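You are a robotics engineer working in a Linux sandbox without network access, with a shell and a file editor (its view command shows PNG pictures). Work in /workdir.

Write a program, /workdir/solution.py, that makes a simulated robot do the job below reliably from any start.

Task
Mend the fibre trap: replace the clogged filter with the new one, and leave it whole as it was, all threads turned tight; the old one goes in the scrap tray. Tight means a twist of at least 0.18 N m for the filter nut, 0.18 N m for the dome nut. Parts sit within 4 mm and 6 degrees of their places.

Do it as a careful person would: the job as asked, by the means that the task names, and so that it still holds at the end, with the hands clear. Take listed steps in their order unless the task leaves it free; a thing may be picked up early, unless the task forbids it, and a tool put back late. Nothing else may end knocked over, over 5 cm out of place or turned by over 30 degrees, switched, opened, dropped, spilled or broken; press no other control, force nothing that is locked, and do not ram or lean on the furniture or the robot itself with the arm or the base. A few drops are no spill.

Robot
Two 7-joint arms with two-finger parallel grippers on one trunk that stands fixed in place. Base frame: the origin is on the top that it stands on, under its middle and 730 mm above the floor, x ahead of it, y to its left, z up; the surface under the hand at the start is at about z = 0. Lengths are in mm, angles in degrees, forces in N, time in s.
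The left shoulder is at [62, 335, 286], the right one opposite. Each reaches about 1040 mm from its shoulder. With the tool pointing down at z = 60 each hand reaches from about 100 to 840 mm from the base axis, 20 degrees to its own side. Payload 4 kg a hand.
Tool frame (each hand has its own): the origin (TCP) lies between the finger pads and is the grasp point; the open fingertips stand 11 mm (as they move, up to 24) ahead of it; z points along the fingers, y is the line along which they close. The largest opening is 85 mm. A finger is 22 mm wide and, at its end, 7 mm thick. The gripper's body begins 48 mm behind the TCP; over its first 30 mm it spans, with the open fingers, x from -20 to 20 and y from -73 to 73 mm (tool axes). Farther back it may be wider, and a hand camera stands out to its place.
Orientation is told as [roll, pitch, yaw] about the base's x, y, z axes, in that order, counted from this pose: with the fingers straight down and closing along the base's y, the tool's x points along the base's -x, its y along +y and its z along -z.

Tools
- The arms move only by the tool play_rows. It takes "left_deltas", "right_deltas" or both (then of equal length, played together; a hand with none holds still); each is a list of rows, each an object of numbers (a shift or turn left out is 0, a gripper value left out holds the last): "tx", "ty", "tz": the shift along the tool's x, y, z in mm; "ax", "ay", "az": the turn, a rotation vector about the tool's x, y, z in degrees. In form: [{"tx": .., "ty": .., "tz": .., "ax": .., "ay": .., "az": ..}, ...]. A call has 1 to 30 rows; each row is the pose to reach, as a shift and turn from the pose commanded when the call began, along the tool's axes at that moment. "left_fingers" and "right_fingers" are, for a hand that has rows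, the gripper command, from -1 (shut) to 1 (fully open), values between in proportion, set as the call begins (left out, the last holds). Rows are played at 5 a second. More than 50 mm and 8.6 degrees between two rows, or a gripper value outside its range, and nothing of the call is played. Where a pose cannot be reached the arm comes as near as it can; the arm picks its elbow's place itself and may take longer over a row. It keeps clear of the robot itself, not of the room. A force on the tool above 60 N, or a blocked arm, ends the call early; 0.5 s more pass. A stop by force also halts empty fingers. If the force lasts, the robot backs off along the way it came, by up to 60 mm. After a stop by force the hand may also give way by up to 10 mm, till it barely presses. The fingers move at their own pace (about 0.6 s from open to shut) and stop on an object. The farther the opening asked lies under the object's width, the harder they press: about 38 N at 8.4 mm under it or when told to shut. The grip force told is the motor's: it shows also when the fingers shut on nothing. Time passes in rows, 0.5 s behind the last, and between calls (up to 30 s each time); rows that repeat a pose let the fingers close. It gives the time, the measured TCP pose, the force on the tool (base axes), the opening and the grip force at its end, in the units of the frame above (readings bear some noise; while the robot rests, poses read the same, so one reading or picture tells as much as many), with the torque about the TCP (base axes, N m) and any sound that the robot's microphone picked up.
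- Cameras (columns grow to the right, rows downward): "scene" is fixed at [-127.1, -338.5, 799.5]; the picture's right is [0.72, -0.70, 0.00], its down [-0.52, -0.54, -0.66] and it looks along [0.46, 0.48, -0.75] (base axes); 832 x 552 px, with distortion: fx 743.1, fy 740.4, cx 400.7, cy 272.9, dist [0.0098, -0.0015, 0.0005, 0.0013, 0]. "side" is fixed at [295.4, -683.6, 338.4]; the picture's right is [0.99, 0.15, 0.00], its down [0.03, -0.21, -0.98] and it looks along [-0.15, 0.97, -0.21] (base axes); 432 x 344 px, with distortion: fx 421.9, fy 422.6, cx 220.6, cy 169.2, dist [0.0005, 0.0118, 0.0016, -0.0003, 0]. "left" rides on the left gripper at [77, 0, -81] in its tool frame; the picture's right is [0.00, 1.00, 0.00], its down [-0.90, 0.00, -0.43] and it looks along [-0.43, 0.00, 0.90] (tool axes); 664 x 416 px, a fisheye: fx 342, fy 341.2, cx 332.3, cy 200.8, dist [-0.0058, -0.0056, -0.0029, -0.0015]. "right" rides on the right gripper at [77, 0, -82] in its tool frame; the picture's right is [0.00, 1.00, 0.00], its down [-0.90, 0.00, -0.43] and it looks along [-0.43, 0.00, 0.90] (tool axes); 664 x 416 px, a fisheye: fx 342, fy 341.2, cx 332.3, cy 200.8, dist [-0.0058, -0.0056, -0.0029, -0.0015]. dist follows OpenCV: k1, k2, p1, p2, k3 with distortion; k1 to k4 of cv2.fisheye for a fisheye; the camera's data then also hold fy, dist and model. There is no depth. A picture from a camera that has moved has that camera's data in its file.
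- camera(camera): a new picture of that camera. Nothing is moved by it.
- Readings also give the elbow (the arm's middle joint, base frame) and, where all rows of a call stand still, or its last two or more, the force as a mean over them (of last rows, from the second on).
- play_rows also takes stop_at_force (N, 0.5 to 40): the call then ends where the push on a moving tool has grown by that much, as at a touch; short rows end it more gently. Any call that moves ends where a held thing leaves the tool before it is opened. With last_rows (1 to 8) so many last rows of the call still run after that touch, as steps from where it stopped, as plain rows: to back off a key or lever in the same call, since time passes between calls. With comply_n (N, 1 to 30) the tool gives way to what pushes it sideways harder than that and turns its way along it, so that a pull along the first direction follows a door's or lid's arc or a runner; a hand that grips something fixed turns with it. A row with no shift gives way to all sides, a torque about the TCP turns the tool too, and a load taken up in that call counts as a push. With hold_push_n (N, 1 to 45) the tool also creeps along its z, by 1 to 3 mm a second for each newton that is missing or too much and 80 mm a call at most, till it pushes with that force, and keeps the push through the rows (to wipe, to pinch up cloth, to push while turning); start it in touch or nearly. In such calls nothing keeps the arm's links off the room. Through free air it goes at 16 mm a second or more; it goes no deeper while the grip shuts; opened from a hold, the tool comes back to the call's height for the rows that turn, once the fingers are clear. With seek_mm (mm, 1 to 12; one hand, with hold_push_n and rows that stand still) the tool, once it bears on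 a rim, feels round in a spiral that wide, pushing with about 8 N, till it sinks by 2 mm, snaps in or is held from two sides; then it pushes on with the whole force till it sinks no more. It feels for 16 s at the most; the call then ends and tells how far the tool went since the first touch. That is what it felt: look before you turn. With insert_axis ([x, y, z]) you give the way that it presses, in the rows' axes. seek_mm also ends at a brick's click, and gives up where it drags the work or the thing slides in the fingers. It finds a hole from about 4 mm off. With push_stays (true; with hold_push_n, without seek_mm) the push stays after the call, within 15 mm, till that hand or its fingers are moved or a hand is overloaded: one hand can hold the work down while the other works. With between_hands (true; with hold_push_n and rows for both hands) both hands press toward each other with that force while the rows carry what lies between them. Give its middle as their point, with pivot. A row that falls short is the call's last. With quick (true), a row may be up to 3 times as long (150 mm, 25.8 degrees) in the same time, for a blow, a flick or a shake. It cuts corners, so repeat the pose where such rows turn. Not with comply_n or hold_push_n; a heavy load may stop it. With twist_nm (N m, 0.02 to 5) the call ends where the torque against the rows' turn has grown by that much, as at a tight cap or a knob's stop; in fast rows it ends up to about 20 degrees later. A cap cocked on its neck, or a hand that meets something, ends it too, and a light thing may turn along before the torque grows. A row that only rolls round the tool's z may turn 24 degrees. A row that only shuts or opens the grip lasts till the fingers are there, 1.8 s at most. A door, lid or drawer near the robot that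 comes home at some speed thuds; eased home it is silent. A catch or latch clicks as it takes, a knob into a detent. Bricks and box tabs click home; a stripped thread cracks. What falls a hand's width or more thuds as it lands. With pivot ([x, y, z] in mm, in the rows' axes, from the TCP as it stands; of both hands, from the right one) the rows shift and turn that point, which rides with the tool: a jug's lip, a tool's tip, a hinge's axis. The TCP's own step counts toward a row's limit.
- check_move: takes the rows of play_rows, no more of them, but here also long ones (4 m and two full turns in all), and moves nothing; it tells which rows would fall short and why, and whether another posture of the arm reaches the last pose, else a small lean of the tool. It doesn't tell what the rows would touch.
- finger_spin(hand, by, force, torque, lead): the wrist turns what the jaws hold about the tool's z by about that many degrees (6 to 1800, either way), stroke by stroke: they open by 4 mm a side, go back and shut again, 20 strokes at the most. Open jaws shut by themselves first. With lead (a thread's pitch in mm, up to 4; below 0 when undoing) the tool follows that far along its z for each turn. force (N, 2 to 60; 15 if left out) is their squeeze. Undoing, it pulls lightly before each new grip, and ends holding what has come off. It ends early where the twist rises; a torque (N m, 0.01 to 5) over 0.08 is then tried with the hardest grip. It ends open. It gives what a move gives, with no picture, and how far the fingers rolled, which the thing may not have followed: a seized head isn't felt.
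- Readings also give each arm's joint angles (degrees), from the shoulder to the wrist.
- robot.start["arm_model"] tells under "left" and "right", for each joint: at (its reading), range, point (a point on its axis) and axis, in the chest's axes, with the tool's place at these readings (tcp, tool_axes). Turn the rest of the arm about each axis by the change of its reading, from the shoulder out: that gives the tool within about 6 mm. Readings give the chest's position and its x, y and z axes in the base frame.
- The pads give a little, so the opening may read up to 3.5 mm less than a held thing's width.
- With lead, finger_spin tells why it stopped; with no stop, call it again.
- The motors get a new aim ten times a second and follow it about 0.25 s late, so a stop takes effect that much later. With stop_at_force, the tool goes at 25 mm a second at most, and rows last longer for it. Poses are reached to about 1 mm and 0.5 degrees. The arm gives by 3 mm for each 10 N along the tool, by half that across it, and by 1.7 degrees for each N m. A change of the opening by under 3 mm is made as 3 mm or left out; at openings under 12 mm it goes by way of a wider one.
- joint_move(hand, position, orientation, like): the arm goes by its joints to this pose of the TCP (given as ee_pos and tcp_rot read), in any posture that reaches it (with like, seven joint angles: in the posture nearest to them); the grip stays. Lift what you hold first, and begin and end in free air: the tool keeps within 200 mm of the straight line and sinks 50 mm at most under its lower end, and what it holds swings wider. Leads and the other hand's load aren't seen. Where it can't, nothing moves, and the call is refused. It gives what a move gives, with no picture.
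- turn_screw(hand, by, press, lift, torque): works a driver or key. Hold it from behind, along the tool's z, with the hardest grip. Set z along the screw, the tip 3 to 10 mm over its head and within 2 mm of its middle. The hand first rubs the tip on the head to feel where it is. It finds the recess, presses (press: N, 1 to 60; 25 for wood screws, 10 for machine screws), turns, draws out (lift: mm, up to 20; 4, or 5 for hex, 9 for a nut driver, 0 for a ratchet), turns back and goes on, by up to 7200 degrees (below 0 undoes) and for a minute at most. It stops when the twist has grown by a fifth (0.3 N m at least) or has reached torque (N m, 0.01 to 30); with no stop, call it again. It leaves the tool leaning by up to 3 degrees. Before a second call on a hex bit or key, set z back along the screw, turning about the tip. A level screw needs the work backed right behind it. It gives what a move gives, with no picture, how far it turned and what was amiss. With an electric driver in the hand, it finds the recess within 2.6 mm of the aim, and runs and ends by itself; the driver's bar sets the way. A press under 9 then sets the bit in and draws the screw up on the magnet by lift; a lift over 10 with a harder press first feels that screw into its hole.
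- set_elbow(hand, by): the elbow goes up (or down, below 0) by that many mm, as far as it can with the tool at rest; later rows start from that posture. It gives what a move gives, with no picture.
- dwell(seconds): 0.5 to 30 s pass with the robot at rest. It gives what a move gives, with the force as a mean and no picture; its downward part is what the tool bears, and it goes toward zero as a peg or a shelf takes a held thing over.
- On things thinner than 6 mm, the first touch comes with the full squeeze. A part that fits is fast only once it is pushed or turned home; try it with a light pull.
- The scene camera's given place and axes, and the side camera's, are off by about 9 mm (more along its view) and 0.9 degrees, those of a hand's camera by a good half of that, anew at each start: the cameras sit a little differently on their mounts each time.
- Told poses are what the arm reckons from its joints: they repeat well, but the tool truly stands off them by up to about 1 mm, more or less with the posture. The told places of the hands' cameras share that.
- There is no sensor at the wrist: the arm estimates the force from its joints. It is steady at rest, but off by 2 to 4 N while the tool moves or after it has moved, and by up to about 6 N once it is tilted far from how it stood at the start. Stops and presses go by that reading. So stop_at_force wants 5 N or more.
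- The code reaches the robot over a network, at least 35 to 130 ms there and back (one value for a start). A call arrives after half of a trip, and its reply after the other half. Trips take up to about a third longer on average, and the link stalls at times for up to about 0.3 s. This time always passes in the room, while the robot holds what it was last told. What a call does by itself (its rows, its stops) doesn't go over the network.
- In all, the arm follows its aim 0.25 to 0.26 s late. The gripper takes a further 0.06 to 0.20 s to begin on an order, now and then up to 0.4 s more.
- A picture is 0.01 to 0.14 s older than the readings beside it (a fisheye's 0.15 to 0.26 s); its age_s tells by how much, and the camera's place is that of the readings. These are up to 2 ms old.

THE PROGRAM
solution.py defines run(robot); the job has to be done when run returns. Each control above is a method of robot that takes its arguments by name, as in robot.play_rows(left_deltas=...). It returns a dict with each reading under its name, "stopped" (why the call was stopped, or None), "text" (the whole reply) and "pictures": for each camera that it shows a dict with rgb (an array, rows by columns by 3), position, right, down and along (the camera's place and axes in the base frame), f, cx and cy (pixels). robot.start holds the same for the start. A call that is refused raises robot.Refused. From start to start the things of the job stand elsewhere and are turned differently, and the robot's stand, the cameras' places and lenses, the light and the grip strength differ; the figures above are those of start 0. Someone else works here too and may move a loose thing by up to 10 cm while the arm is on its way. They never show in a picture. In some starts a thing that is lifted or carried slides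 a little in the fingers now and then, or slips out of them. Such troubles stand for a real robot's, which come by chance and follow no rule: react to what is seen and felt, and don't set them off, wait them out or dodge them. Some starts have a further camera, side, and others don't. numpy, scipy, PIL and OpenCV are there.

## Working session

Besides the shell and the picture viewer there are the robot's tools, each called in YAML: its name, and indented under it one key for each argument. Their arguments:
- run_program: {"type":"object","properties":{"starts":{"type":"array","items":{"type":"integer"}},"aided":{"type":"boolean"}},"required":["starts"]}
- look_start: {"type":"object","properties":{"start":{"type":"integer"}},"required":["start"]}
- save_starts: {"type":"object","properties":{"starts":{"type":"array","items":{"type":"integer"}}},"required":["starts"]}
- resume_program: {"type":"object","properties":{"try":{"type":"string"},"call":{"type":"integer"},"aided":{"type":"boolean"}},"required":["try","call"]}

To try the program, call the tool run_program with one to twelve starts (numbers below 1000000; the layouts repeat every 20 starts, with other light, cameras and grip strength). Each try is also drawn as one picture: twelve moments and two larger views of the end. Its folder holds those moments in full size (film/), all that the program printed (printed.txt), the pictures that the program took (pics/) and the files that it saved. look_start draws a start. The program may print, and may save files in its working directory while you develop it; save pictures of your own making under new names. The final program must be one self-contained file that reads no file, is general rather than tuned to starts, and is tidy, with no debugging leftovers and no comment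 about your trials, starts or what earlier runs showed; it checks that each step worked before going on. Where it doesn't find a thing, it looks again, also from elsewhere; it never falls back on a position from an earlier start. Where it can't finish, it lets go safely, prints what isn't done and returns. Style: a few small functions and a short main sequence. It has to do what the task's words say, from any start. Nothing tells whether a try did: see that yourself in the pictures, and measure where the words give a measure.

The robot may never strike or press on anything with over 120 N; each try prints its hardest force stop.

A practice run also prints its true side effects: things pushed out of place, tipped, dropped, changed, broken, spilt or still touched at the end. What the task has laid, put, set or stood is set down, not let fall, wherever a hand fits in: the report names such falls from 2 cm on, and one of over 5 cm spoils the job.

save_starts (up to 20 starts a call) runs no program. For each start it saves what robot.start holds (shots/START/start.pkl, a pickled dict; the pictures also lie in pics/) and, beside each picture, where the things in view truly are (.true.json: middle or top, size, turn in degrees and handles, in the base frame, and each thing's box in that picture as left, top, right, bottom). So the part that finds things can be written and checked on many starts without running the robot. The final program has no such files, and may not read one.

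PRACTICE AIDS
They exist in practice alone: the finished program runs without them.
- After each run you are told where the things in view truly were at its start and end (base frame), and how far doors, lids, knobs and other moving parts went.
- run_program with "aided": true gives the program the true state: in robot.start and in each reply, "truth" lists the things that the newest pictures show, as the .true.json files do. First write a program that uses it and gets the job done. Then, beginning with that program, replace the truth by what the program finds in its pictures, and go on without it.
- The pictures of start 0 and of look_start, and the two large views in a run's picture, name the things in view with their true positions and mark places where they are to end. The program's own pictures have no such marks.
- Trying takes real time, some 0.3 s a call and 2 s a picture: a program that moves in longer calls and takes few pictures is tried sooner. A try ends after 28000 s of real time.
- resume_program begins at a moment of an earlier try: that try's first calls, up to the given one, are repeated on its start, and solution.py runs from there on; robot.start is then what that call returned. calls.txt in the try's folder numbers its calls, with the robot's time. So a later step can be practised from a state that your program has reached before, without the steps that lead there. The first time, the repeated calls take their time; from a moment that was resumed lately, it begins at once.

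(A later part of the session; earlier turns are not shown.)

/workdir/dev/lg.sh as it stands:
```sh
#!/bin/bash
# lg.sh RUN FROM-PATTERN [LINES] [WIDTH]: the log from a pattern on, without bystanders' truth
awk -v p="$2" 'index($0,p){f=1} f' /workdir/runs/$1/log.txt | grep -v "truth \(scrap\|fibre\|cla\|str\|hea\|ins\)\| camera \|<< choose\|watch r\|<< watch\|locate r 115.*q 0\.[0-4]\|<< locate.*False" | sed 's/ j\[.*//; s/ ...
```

```bash
cd /workdir; dev/lg.sh 031_start26 "== STEP" 130 190; grep -n "turn_nut" runs/031_start26/log.txt | awk '{print $(NF-4),$(NF-3),$(NF-2)}' | tr '\n' ';' | cut -c1-3000
```

```text
== STEP refit dome @954
>> refit . dome @0
>> approach . dome @0
#1 t1830.4 L 6x[0.0, 0.0, -189.0, 0.0]  -> [236.9, -69.3, 341.4] [-0.1, -0.2, 30.0] F[0.7, 1.8, 0.0] Tz 0.15 gap 40.8/0.1
#2 t1831.2 L 1x[0.2, -0.9, 1.4, 0.0]  -> [237.1, -70.4, 339.5] [0.0, -0.2, 30.0] F[0.7, 2.2, 0.5] Tz 0.16 gap 40.8/0.1
#3 t1836.1 L joint_move  -> [481.6, 335.1, 800.4] [0.0, 64.8, -179.9] F[2.0, 2.2, 0.5] Tz -0.3 gap 40.8/0.0
#4 t1839.1 R joint_move  -> [236.5, -70.4, 339.9] [0.2, 0.1, -123.6] F[-0.6, 1.1, 2.4] Tz 0.11 gap 37.6/0.0
#5 t1840.5 R 4x[0.0, 0.0, 125.0, -0.0]  -> [237.3, -70.0, 214.8] [0.1, 0.0, -123.6] F[-0.5, 0.2, 2.2] Tz 0.03 gap 37.6/0.0
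#6 t1841.6 R 3x[-0.2, -0.0, -0.2, -18.5]  -> [237.0, -70.0, 214.9] [0.2, 0.1, -104.7] F[1.3, -0.8, 2.4] Tz 0.12 gap 37.6/0.0
#7 t1843.7 R 7x[181.0, -140.3, 0.0, 0.0]  -> [148.2, 140.8, 214.8] [0.2, 0.0, -104.9] F[0.7, -0.5, 1.5] Tz -0.06 gap 37.6/0.1
   see DOME locate r 115 [148.78 141.03   0.  ] yaw 164.7 q 0.64 d [0.28 0.03 0.  ] err [0.78 0.03 0.  ] tyaw -15.0 tilt 0
<< locate . dome [.] 115 = True cpu 3.4
<< approach = right cpu 3.8
>> straddle right dome @11
#12 t1851.2 R 4x[0.4, 0.5, 0.0, 0.0] {gap: 48.0} -> [149.3, 141.2, 214.9] [0.2, 0.1, -104.9] F[0.6, -0.2, 1.0] Tz -0.07 gap 48.8/0.1
#13 t1854.8 R 15x[0.0, 0.0, 71.9, 0.0] {saf: 10.0} -> [148.9, 141.1, 142.9] [0.2, 0.0, -104.9] F[0.6, 1.1, 1.7] Tz -0.02 gap 48.8/0.0
   see DOME confirm r 8 [148.53 140.75  -0.  ] yaw 164.8 q 0.67 d [-0.25 -0.28 -0.  ] err [ 0.53 -0.25 -0.  ] tyaw -15.0 tilt 0
#16 t1858.5 R 1x[-0.3, -0.2, 0.0, 0.2]  -> [149.0, 141.1, 143.1] [0.2, 0.1, -105.4] F[0.6, 1.3, 1.5] Tz 0.04 gap 48.8/0.1
#17 t1859.2 R 1x[-0.3, -0.2, 0.0, -0.1]  -> [147.8, 140.9, 143.2] [0.2, 0.1, -105.3] F[0.5, 1.8, 1.6] Tz 0.07 gap 48.8/0.1
#18 t1860.0 R 1x[0.0, 0.4, 0.0, -0.0]  -> [149.3, 140.2, 143.0] [0.2, 0.1, -105.4] F[0.6, 2.1, 1.9] Tz 0.17 gap 48.8/0.0
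#19 t1860.7 R 1x[0.2, -0.5, 0.0, -0.1]  -> [147.9, 141.1, 143.2] [0.2, 0.1, -104.8] F[0.8, 1.9, 1.4] Tz 0.12 gap 48.8/0.1
#20 t1861.5 R 1x[-0.1, 0.4, 0.0, 0.3]  -> [149.0, 141.1, 143.2] [0.2, 0.1, -105.4] F[1.1, 1.8, 1.5] Tz 0.2 gap 48.8/0.1
#21 t1862.2 R 1x[-0.3, -0.2, 0.0, -0.1]  -> [148.1, 140.0, 143.0] [0.2, 0.1, -105.3] F[1.5, 1.8, 1.2] Tz 0.26 gap 48.8/0.1
#22 t1863.0 R 1x[0.5, 0.1, 0.0, -0.0]  -> [148.9, 140.6, 142.7] [0.2, 0.0, -105.4] F[1.2, 1.5, 0.9] Tz 0.1 gap 48.8/0.0
#23 t1865.9 R 12x[0.0, 0.0, 34.7, 0.0] {saf: 10.0} -> [148.6, 140.9, 108.2] [0.2, 0.0, -105.3] F[-0.4, 2.0, 1.8] Tz 0.17 gap 48.8/0.1
>> lift right dome @23
#24 t1867.0 R 2x[0.0, 0.0, 0.0, 0.0] {gap: 0.0} -> [148.4, 140.9, 108.2] [0.2, 0.1, -105.3] F[-0.8, 2.1, 1.8] Tz 0.15 gap 34.0/33.7
      truth trap dome [149.0, 141.0, 56.0] yaw -15.0 tilt 0 [0.0, 111.0]
#25 t1869.0 R 7x[0.0, 0.0, -25.0, 0.0] {saf: 15} -> [148.4, 141.0, 133.3] [0.2, 0.1, -105.3] F[0.3, 0.5, -0.3] Tz 0.09 gap 34.0/33.8
      truth trap dome [149.0, 141.0, 81.0] yaw -15.0 tilt 0 [25.0, 136.0]
      truth trap dome [149.0, 141.0, 80.0] yaw -15.0 tilt 0 [25.0, 136.0]
   see DOME check_load r 10 [149.2  140.23  24.8 ] yaw 164.8 q 0.58 d [ 0.67 -0.62 -0.  ] err [ 0.2  -0.77 -0.2 ] tyaw -15.0 tilt 0
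   load dome hang [ -1.     0.58 108.72] skew -89.98 free [ -1.01   0.6  108.76] share 0.73 gap 34.0
#28 t1872.0 R 4x[0.0, 0.0, -114.7, 0.0]  -> [148.2, 140.2, 248.2] [0.2, 0.0, -105.3] F[-0.3, 0.2, -1.6] Tz 0.06 gap 34.0/33.9
      truth trap dome [149.0, 140.0, 196.0] yaw -15.0 tilt 0 [140.0, 251.0]
#29 t1874.1 R 7x[-179.8, 140.8, 0.2, 0.0]  -> [237.1, -70.3, 248.2] [0.2, 0.1, -105.3] F[0.0, 0.9, -1.0] Tz -0.07 gap 34.0/33.4
      truth trap dome [237.0, -71.0, 193.0] yaw -11.0 tilt 0 [137.0, 249.0]
#30 t1876.7 R 10x[0.2, 0.0, 0.2, 74.9]  -> [237.9, -69.5, 247.9] [0.0, 0.0, 179.9] F[-1.0, 0.1, -1.4] Tz 0.04 gap 34.0/33.8
      truth trap dome [238.0, -70.0, 192.0] yaw -86.0 tilt 0 [136.0, 248.0]
>> insert . right @30
   see DOME check_load r 10 [238.44 -68.85 139.08] yaw 94.5 q 0.53 d [ 1.54  1.23 -0.  ] err [0.44 1.15 3.08] tyaw -86.0 tilt 0
   load dome hang [ -0.08   0.23 111.39] skew -85.53 free [ -0.1    0.24 111.84] share 0.79 gap 34.0
#33 t1879.0 R 1x[0.0, 0.3, 0.0, 2.7]  -> [237.8, -69.7, 247.7] [0.0, 0.0, 177.2] F[-1.3, -0.5, -1.2] Tz 0.06 gap 34.0/34.1
      truth trap dome [238.0, -70.0, 192.0] yaw -88.0 tilt 0 [136.0, 248.0]
#34 t1879.8 R 1x[0.1, 0.2, 0.0, 1.0]  -> [237.7, -69.8, 248.4] [0.1, 0.0, 176.3] F[-1.3, 0.2, -1.1] Tz 0.06 gap 34.0/33.7
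      truth trap dome [237.0, -70.0, 193.0] yaw -89.0 tilt 0 [137.0, 249.0]
#35 t1880.5 R 1x[0.2, -0.0, 0.0, 0.4]  -> [237.7, -69.9, 247.6] [0.1, 0.0, 175.8] F[-1.1, -0.1, -1.6] Tz 0.04 gap 34.0/33.9
      truth trap dome [237.0, -70.0, 192.0] yaw -90.0 tilt 0 [136.0, 248.0]
#36 t1883.7 R 13x[0.0, 0.0, 60.2, 0.0] {saf: 10.0} -> [238.4, -69.9, 187.0] [0.1, 0.0, 175.8] F[0.7, 1.2, -0.2] Tz 0.19 gap 34.0/34.1
      truth trap dome [238.0, -70.0, 132.0] yaw -90.0 tilt 0 [76.0, 188.0]
   see DOME check_load r 10 [238.26 -70.24  76.11] yaw 450.2 q 0.64 d [-0.03  0.18 -0.  ] err [ 0.26 -0.24  0.11] tyaw -90.0 tilt 0
   load dome hang [ -0.26  -0.02 111.65] skew -85.56 free [ -0.27  -0.03 111.67] share 0.80 gap 34.0
#39 t1890.2 R 20x[0.0, 0.0, 28.8, 0.0] {saf: 7} -> [237.8, -69.8, 160.8] [0.0, 0.0, 175.8] F[-0.6, 0.4, 0.6] Tz -0.01 gap 34.0/34.1
      | stopped in row 20 (right hand): the force on the tool changed by as much as was asked; the commanded pose now lies on the rows line, as far along as the tool got
      truth trap dome [238.0, -70.0, 106.0] yaw -90.0 tilt 0 [50.0, 161.0]
#40 t1891.3 R 2x[0.0, 0.0, 0.0, 0.0] {gap: 48.0} -> [237.8, -69.8, 160.8] [0.0, 0.0, 175.8] F[-0.3, 0.6, 0.6] Tz 0.05 gap 48.0/0.0
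#41 t1892.7 R 4x[0.0, 0.0, -39.0, 0.0]  -> [237.9, -70.2, 199.7] [0.0, 0.1, 175.7] F[-0.4, 1.7, 0.8] Tz -0.04 gap 48.0/0.1
   see DOME confirm r 8 [238.35 -70.13  50.  ] yaw 450.2 q 0.63 d [ 0.49  0.07 -0.  ] err [ 0.35 -0.13 -0.  ] tyaw -90.0 tilt 0
== STEP refit right dome nut @997
>> refit . right dome nut @43
>> approach . right dome nut @43
#44 t1896.9 R 5x[0.0, 0.0, -140.3, 0.0]  -> [237.2, -70.0, 340.7] [-0.1, 0.1, 175.7] F[1.6, 0.6, 1.2] Tz 0.0 gap 48.0/0.1
#45 t1897.7 R 1x[-0.0, 0.2, 0.7, 0.0]  -> [237.4, -69.9, 340.0] [0.1, 0.0, 175.7] F[1.5, 0.5, 1.3] Tz -0.01 gap 48.0/0.1
#46 t1901.5 R joint_move  -> [481.9, -335.6, 799.8] [0.0, 64.8, 179.9] F[2.3, -0.4, 1.2] Tz 0.06 gap 48.0/0.0
#47 t1905.8 L joint_move  -> [236.2, -70.3, 340.0] [-0.2, -0.1, 113.2] F[-0.2, 1.2, 1.5] Tz 0.29 gap 40.8/0.1
#48 t1907.3 L 4x[0.0, 0.0, 125.0, 0.0]  -> [237.2, -69.8, 214.6] [-0.1, -0.1, 113.3] F[0.4, 0.7, 0.7] Tz 0.18 gap 40.8/0.1
#49 t1908.0 L 1x[0.3, 0.2, -0.4, -6.6]  -> [237.4, -70.9, 215.7] [-0.1, 0.0, 120.0] F[0.6, 0.8, -0.1] Tz 0.16 gap 40.8/0.1
#50 t1909.8 L 6x[182.4, 43.7, 0.0, 0.0]  -> [290.1, -250.3, 214.8] [-0.2, -0.3, 120.0] F[0.0, 1.2, -0.4] Tz 0.1 gap 40.8/0.1
   see DOME_NUT locate r 115 [ 289.47 -249.7    -0.  ] yaw -0.0 q 0.79 d [-1.03  0.3  -0.  ] err [-0.53  0.3  -0.  ] tyaw 25.0 tilt 0
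<< locate . right dome nut [.] 115 = True cpu 0.0
<< approach = left cpu 0.1
>> straddle left right dome nut @54
#55 t1913.4 L 4x[-0.8, 0.2, 0.0, 0.0] {gap: 39.0} -> [289.9, -250.0, 215.5] [-0.1, 0.0, 119.9] F[0.3, 1.3, -0.4] Tz 0.03 gap 40.8/0.2
#56 t1918.0 L 20x[0.0, 0.0, 99.7, -0.0] {saf: 10.0} -> [289.7, -249.8, 115.2] [-0.1, -0.1, 119.9] F[0.9, 0.7, 0.9] Tz 0.05 gap 40.8/0.0
#57 t1921.3 L 14x[-0.2, 0.2, 69.9, 0.0] {saf: 10.0} -> [289.6, -249.6, 45.6] [-0.1, -0.1, 119.9] F[-0.4, 1.3, 0.5] Tz 0.11 gap 40.8/0.1
   see DOME_NUT confirm r 8 [ 289.55 -249.64    0.  ] yaw -0.0 q 0.63 d [0.08 0.06 0.  ] err [-0.45  0.36  0.  ] tyaw 25.0 tilt 0
#60 t1924.2 L 6x[0.0, 0.0, 17.8, 0.0] {saf: 10.0} -> [289.4, -249.6, 28.1] [-0.1, -0.1, 119.9] F[1.0, 1.3, 0.5] Tz 0.24 gap 40.8/0.0
>> lift left right dome nut @60
#61 t1925.5 L 2x[0.0, 0.0, 0.0, 0.0] {gap: 0.0} -> [289.4, -249.5, 28.1] [-0.1, -0.1, 119.9] F[0.9, 1.6, 1.0] Tz 0.24 gap 26.0/33.9
#62 t1927.5 L 7x[0.0, 0.0, -25.0, 0.0] {saf: 15} -> [289.6, -250.2, 52.9] [-0.1, 0.0, 119.9] F[0.3, -0.1, -2.2] Tz -0.05 gap 26.0/33.8
      truth dome nut [290.0, -250.0, 32.0] yaw 25.0 tilt 0 [25.0, 39.0]
   see DOME_NUT check_load r 10 [ 289.31 -249.99   24.3 ] yaw -0.0 q 0.50 d [-0.43  0.15  0.  ] err [-0.69  0.01 -0.7 ] tyaw 25.0 tilt 0
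   load right dome nut hang [ 0.02  0.19 28.1 ] skew -119.90 free [ 2.33  0.49 25.87] share 0.57 gap 26.0
#65 t1930.1 L 5x[0.0, 0.0, -162.2, 0.0]  -> [289.0, -249.2, 216.1] [-0.1, 0.0, 120.0] F[0.5, 1.5, 0.4] Tz 0.21 gap 26.0/33.6
      truth dome nut [290.0, -249.0, 195.0] yaw 25.0 tilt 0 [188.0, 202.0]
#66 t1932.0 L 6x[-181.0, -44.6, 1.1, 0.0]  -> [237.2, -70.0, 214.0] [-0.1, -0.1, 119.9] F[1.5, 0.5, -0.3] Tz 0.19 gap 26.0/33.7
      truth dome nut [238.0, -70.0, 193.0] yaw 25.0 tilt 0 [186.0, 200.0]
#67 t1933.4 L 4x[0.1, 0.1, -1.0, 30.0]  -> [237.3, -70.9, 215.2] [-0.1, -0.1, 89.9] F[0.3, 1.2, -0.2] Tz 0.06 gap 26.0/33.9
      truth dome nut [238.0, -71.0, 194.0] yaw -5.0 tilt 0 [187.0, 201.0]
#68 t1934.7 L 3x[88.1, 0.8, 0.0, 0.0]  -> [237.0, -159.2, 214.7] [0.0, 0.0, 89.9] F[0.8, 1.4, 0.1] Tz 0.19 gap 26.0/33.6
      truth dome nut [237.0, -160.0, 194.0] yaw -5.0 tilt 0 [187.0, 201.0]
>> insert . left @68
      truth dome nut [237.0, -159.0, 194.0] yaw -5.0 tilt 0 [187.0, 201.0]
   see DOME_NUT check_load r 10 [ 237.46 -158.88  186.8 ] yaw -29.9 q 0.52 d [ 0.45 -0.07  0.  ] err [ 0.46  0.12 -0.2 ] tyaw -5.0 tilt 0
   load right dome nut hang [ 0.05  0.11 28.1 ] skew -119.90 free [ 2.07  0.02 26.06] share 0.66 gap 26.0
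#71 t1936.8 L 1x[-0.4, 0.5, 0.0, 0.0]  -> [237.2, -158.8, 214.9] [0.0, 0.0, 90.0] F[0.7, 1.4, -0.2] Tz 0.18 gap 26.0/34.1
#72 t1937.5 L 1x[-0.4, 0.5, 0.0, 0.0]  -> [235.8, -157.9, 215.2] [0.0, 0.0, 90.0] F[1.3, 0.9, -0.2] Tz 0.1 gap 26.0/33.9
      truth dome nut [236.0, -158.0, 194.0] yaw -5.0 tilt 0 [187.0, 201.0]
#73 t1938.3 L 1x[0.2, -0.4, 0.0, 0.0]  -> [235.9, -157.9, 215.1] [0.0, 0.0, 90.0] F[1.4, 1.2, -0.4] Tz 0.1 gap 26.0/34.0
#74 t1939.0 L 1x[0.2, -0.3, 0.0, 0.0]  -> [235.9, -157.9, 215.1] [0.0, 0.0, 90.0] F[1.4, 0.9, -0.4] Tz 0.11 gap 26.0/33.7
#75 t1939.8 L 1x[0.2, -0.3, 0.0, 0.0]  -> [237.1, -158.7, 214.5] [0.0, -0.1, 90.0] F[0.1, 1.1, -0.8] Tz 0.13 gap 25.6/33.4
      truth dome nut [238.0, -159.0, 194.0] yaw -5.0 tilt 0 [187.0, 201.0]
#76 t1940.5 L 1x[-0.3, 0.4, 0.0, 0.0]  -> [237.1, -158.8, 214.6] [0.0, 0.0, 90.0] F[0.2, 1.0, -0.8] Tz 0.13 gap 25.6/33.6
#77 t1941.3 L 1x[-0.4, 0.4, 0.0, 0.0]  -> [235.7, -157.9, 214.8] [0.0, 0.0, 90.0] F[0.7, 1.0, -0.8] Tz 0.14 gap 25.6/33.9
#78 t1942.0 L 1x[0.2, -0.4, 0.0, 0.0]  -> [235.8, -157.8, 214.7] [0.0, 0.0, 90.0] F[0.8, 1.0, -0.9] Tz 0.14 gap 25.6/33.0
#79 t1946.6 L 20x[0.0, 0.0, 96.2, 0.0] {saf: 10.0} -> [236.3, -158.2, 119.1] [0.0, -0.1, 90.0] F[-0.6, -0.6, 1.2] Tz 0.05 gap 25.6/33.8
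      truth dome nut [237.0, -159.0, 98.0] yaw -5.0 tilt 0 [91.0, 105.0]
#80 t1947.7 L 3x[0.3, -0.4, 15.0, 0.0] {saf: 10.0} -> [236.5, -158.1, 103.3] [0.0, 0.0, 90.0] F[0.0, -0.3, 0.5] Tz 0.05 gap 25.6/33.7
      truth dome nut [237.0, -159.0, 82.0] yaw -5.0 tilt 0 [75.0, 89.0]
      truth dome nut [237.0, -159.0, 83.0] yaw -5.0 tilt 0 [76.0, 90.0]
   see DOME_NUT check_load r 10 [ 236.91 -158.77   75.7 ] yaw -29.9 q 0.55 d [ 0.42 -0.22  0.  ] err [-0.09  0.23 -0.3 ] tyaw -5.0 tilt 0
   load right dome nut hang [ 0.27 -0.18 28.1 ] skew -119.90 free [ 2.49 -0.09 25.89] share 0.68 gap 25.6
#83 t1949.6 L 1x[-0.3, 0.3, 0.0, 0.1]  -> [236.6, -158.5, 103.8] [0.0, 0.0, 90.0] F[0.1, -0.1, 0.3] Tz 0.06 gap 25.6/33.9
#84 t1950.3 L 1x[-0.3, 0.3, 0.0, 0.1]  -> [236.6, -157.7, 103.7] [0.0, 0.0, 89.5] F[0.4, -0.2, 0.7] Tz 0.0 gap 25.6/33.0
      truth dome nut [237.0, -158.0, 83.0] yaw -6.0 tilt 0 [76.0, 90.0]
#85 t1951.1 L 1x[0.2, 0.3, 0.0, -0.2]  -> [235.2, -158.0, 103.9] [0.0, 0.0, 90.0] F[0.6, 0.4, 0.1] Tz -0.01 gap 25.6/33.9
      truth dome nut [236.0, -158.0, 83.0] yaw -5.0 tilt 0 [76.0, 90.0]
#86 t1951.8 L 1x[-0.0, -0.6, 0.0, 0.1]  -> [236.6, -157.5, 103.8] [0.0, 0.0, 90.0] F[0.0, 0.6, 0.3] Tz 0.03 gap 25.6/34.0
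#87 t1952.6 L 1x[0.3, 0.3, 0.0, 0.1]  -> [236.4, -158.7, 103.6] [0.0, 0.0, 89.5] F[0.1, 0.4, -0.2] Tz 0.06 gap 25.6/33.9
#88 t1953.3 L 1x[-0.4, 0.2, 0.0, -0.2]  -> [236.6, -157.5, 103.3] [0.0, 0.0, 90.0] F[0.5, 1.0, -0.3] Tz 0.06 gap 25.6/33.8
      truth dome nut [237.0, -158.0, 82.0] yaw -5.0 tilt 0 [75.0, 90.0]
#89 t1954.1 L 1x[0.3, 0.3, 0.0, 0.1]  -> [235.0, -158.1, 103.4] [0.0, 0.0, 90.0] F[0.6, 0.7, -0.3] Tz 0.13 gap 25.6/33.6
#90 t1954.8 L 1x[-0.1, -0.7, 0.0, 0.1]  -> [236.5, -157.6, 103.7] [0.0, 0.0, 89.5] F[0.4, 0.8, 0.1] Tz 0.18 gap 25.6/33.9
#91 t1958.2 L 12x[0.0, 0.0, 16.6, 0.0] {saf: 7} -> [236.7, -157.5, 90.1] [0.0, 0.0, 89.5] F[-0.4, 0.1, 1.5] Tz 0.04 gap 25.6/33.6
      | stopped in row 12 (left hand): the force on the tool changed by as much as was asked; the commanded pose now lies on the rows line, as far along as the tool got
      truth dome nut [237.0, -158.0, 69.0] yaw -7.0 tilt 0 [62.0, 76.0]
#92 t1959.5 L 2x[0.0, 0.0, 0.0, 0.0] {gap: 39.0} -> [236.8, -157.5, 90.0] [0.0, 0.0, 89.5] F[-0.5, 0.1, 1.3] Tz 0.05 gap 38.8/0.0
#93 t1960.7 L 3x[0.0, 0.0, -22.0, -0.0]  -> [236.8, -157.5, 112.5] [-0.1, 0.0, 89.5] F[0.0, -0.2, -0.6] Tz 0.15 gap 38.8/0.0
   see DOME_NUT confirm r 8 [ 236.51 -157.74   62.  ] yaw -0.0 q 0.58 d [0.2  0.49 0.  ] err [-0.49  0.26  0.  ] tyaw -7.0 tilt 0
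>> tighten . right dome nut @95
21 = 0.08;21 = -0.04;21 = -0.03;21 = -0.03;21 = -0.03;21 = -0.03;21 = -0.04;21 = -0.02;21 = -0.02;21 = -0.01;21 = -0.02;21 = 0.01;21 = -0.02;21 = -0.03;21 = -0.02;21 = 0.00;21 = 0.02;21 = -0.10;21 = -0.03;21 = -0.02;21 = -0.03;21 = -0.04;21 = -0.01;21 = -0.03;21 = -0.04;21 = -0.04;21 = -0.01;21 = 0.10;21 = -0.04;21 = -0.03;21 = -0.01;21 = -0.01;21 = 0.07;21 = -0.01;21 = -0.01;21 = 0.00;21 = -0.09;21 = -0.13;21 = -0.11;21 = -0.10;21 = 0.08;21 = -0.06;21 = -0.17;21 = -0.12;21 = -0.16;21 = -0.15;21 = 0.05;21 = -0.18;21 = 0.01;21 = -0.05;21 = -0.07;21 = -0.09;21 = -0.12;21 = -0.10;21 = -0.04;21 = 0.02;21 = -0.08;21 = -0.04;21 = -0.05;21 = 0.03;21 = -0.08;21 = -0.06;21 = -0.06;21 = -0.04;21 = -0.09;21 = -0.16;21 = 0.11;21 = 0.00;21 = -0.11;21 = -0.05;21 = -0.17;21 = 0.08;21 = 0.19;0 = 0.23;0 = 0.15;0 = 0.16;0 = -0.09;21 = 0.04;21 = -0.09;21 = -0.02;21 = -0.12;21 = -0.03;21 = -0.06;21 = 0.07;21 = 0.03;21 = -0.01;21 = -0.03;21 = -0.05;21 = 0.10;21 = 0.07;21 = 0.11;21 = 0.05;21 = 0.06;21 = 0.02;21 = 0.04;21 = 0.04;21 = -0.07;21 = 0.08;21 = 0.01;21 = 0.08;21 = 0.13;0 = 0.13;0 = 0.21;0 = 0.20;0 = 0.06;21 = 0.18;0 = 0.21;0 = 0.04;21 = 0.11;21 = 0.10;21 = 0.05;21 = 0.06;21 = 0.09;21 = 0.09;21 = 0.10;21 = 0.08;21 = 0.03;21 = 0.10;21 = -0.02;21 = 0.07;21 = 0.11;21 = 0.08;21 = 0.11;21 = 0.06;21 = 0.13;0 = 0.29;0 = 0.16;0 = 0.24;0 = 0.19;0 = 0.29;21 = 0.08;21 = 0.20;0 = 0.11;21 = 0.07;21 = 0.09;21 = 0.13;0 = 0.08;21 = 0.10;21 = 0.18;0 = 0.11;21 = 0.11;21 = 0.12;21 = 0.15;0 = 0.10;21 = 0.15;0 = 0.31;0 = 0.25;0 = 0.24;0 = 0.20;0 = 0.39;0 = 0.27;0 = 0.29;0 = 0.34;21 = 0.15;0 = -0.03;21 = 0.10;21 = -0.11;21 = 0.20;0 = -0.03;21 = -0.02;21 = 0.05;21 = -0.02;21 = 0.00;21 = -0.07;21 = 0.13;0 = -0.02;21 = -0.13;21 = 0.09;21 = 0.06;21 = -0.11;21 = -0.11;21 = -0.03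;21 = 0.12;0 = 0.06;21 = -0.03;21 = -0.05;21 = 0.05;21 = -0.07;21 = -0.05;21 = 0.04;21 = -0.01;21 = 0.16;0 = -0.06;21 = -0.02;21 = 0.12;21 = -0.05;21 = -0.01;21 = -0.04;21 = 0.05;21 = 0.06;21 = 0.05;21 = 0.00;21 = 0.23;0 = -0.10;21 = -0.09;21 = 0.01;21 = -0.03;21 = 0.01;21 = -0.22;21 = 0.05;21 = -0.08;21 = 0.18;0 = 0.22;0 = -0.05;21 = 0.09;21 = -0.01;21 = -0.05;21 = -0.19;21 = -0.17;21 = 0.17;0 = -0.02;21 = 0.00;21 = -0.11;21 = -0.08;21 = 0.15;0 = 0.00;21 = -0.02;21 = -0.25;21 = -0.15;21 = -0.02;21 = 0.09;21 = 0.07;21 = 0.05;21 = 0.06;21 = 0.07;21 = 0.00;21 = -0.19;21 = -0.09;21 = -0.20;21 = -0.05;21 = -0.07;21 = 0.06;21 = -0.16;21 = -0.24;21 = -0.05;21 = -0.06;21 = -0.31;21 = -0.14;21 = -0.21;21 = -0.01;21 = -0.26;21 = -0.12;21 = 0.21;0 = 0.06;21 = -0.13;21 = -0.23;21 = 0.06;21 = 0.04;21 = -0.27;21 = -0.27;21 = 0.04;21 = -0.09;21 = -0.40;21 = 0.12;21 = -0.21;21 = -0.01;21 = 0.02;21 = -0.21;21 = 0.13;0 = -0.21;21 = -0.03;21 = 0.04;21 = -0.13;21 = -0.21;21 = 0.21;0 = -0.27;21 = -0.16;21 = 0.25;0 = -0.29;21 = -0.06;21 = -0.23;21 = -0.20;21 = 0.07;21 = -0.22;21 = 0.06;21 = -0.09;21 = -0.27;21 = -0.31;21 = -0.25;21 = 0.06;21 = 0.12;21 = 0.13;0 = -0.02;21 = -0.02;21 = 0.07;21 = 0.17;0 = -0.32;21 = -0.13;21 = 0.09;21 =
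```

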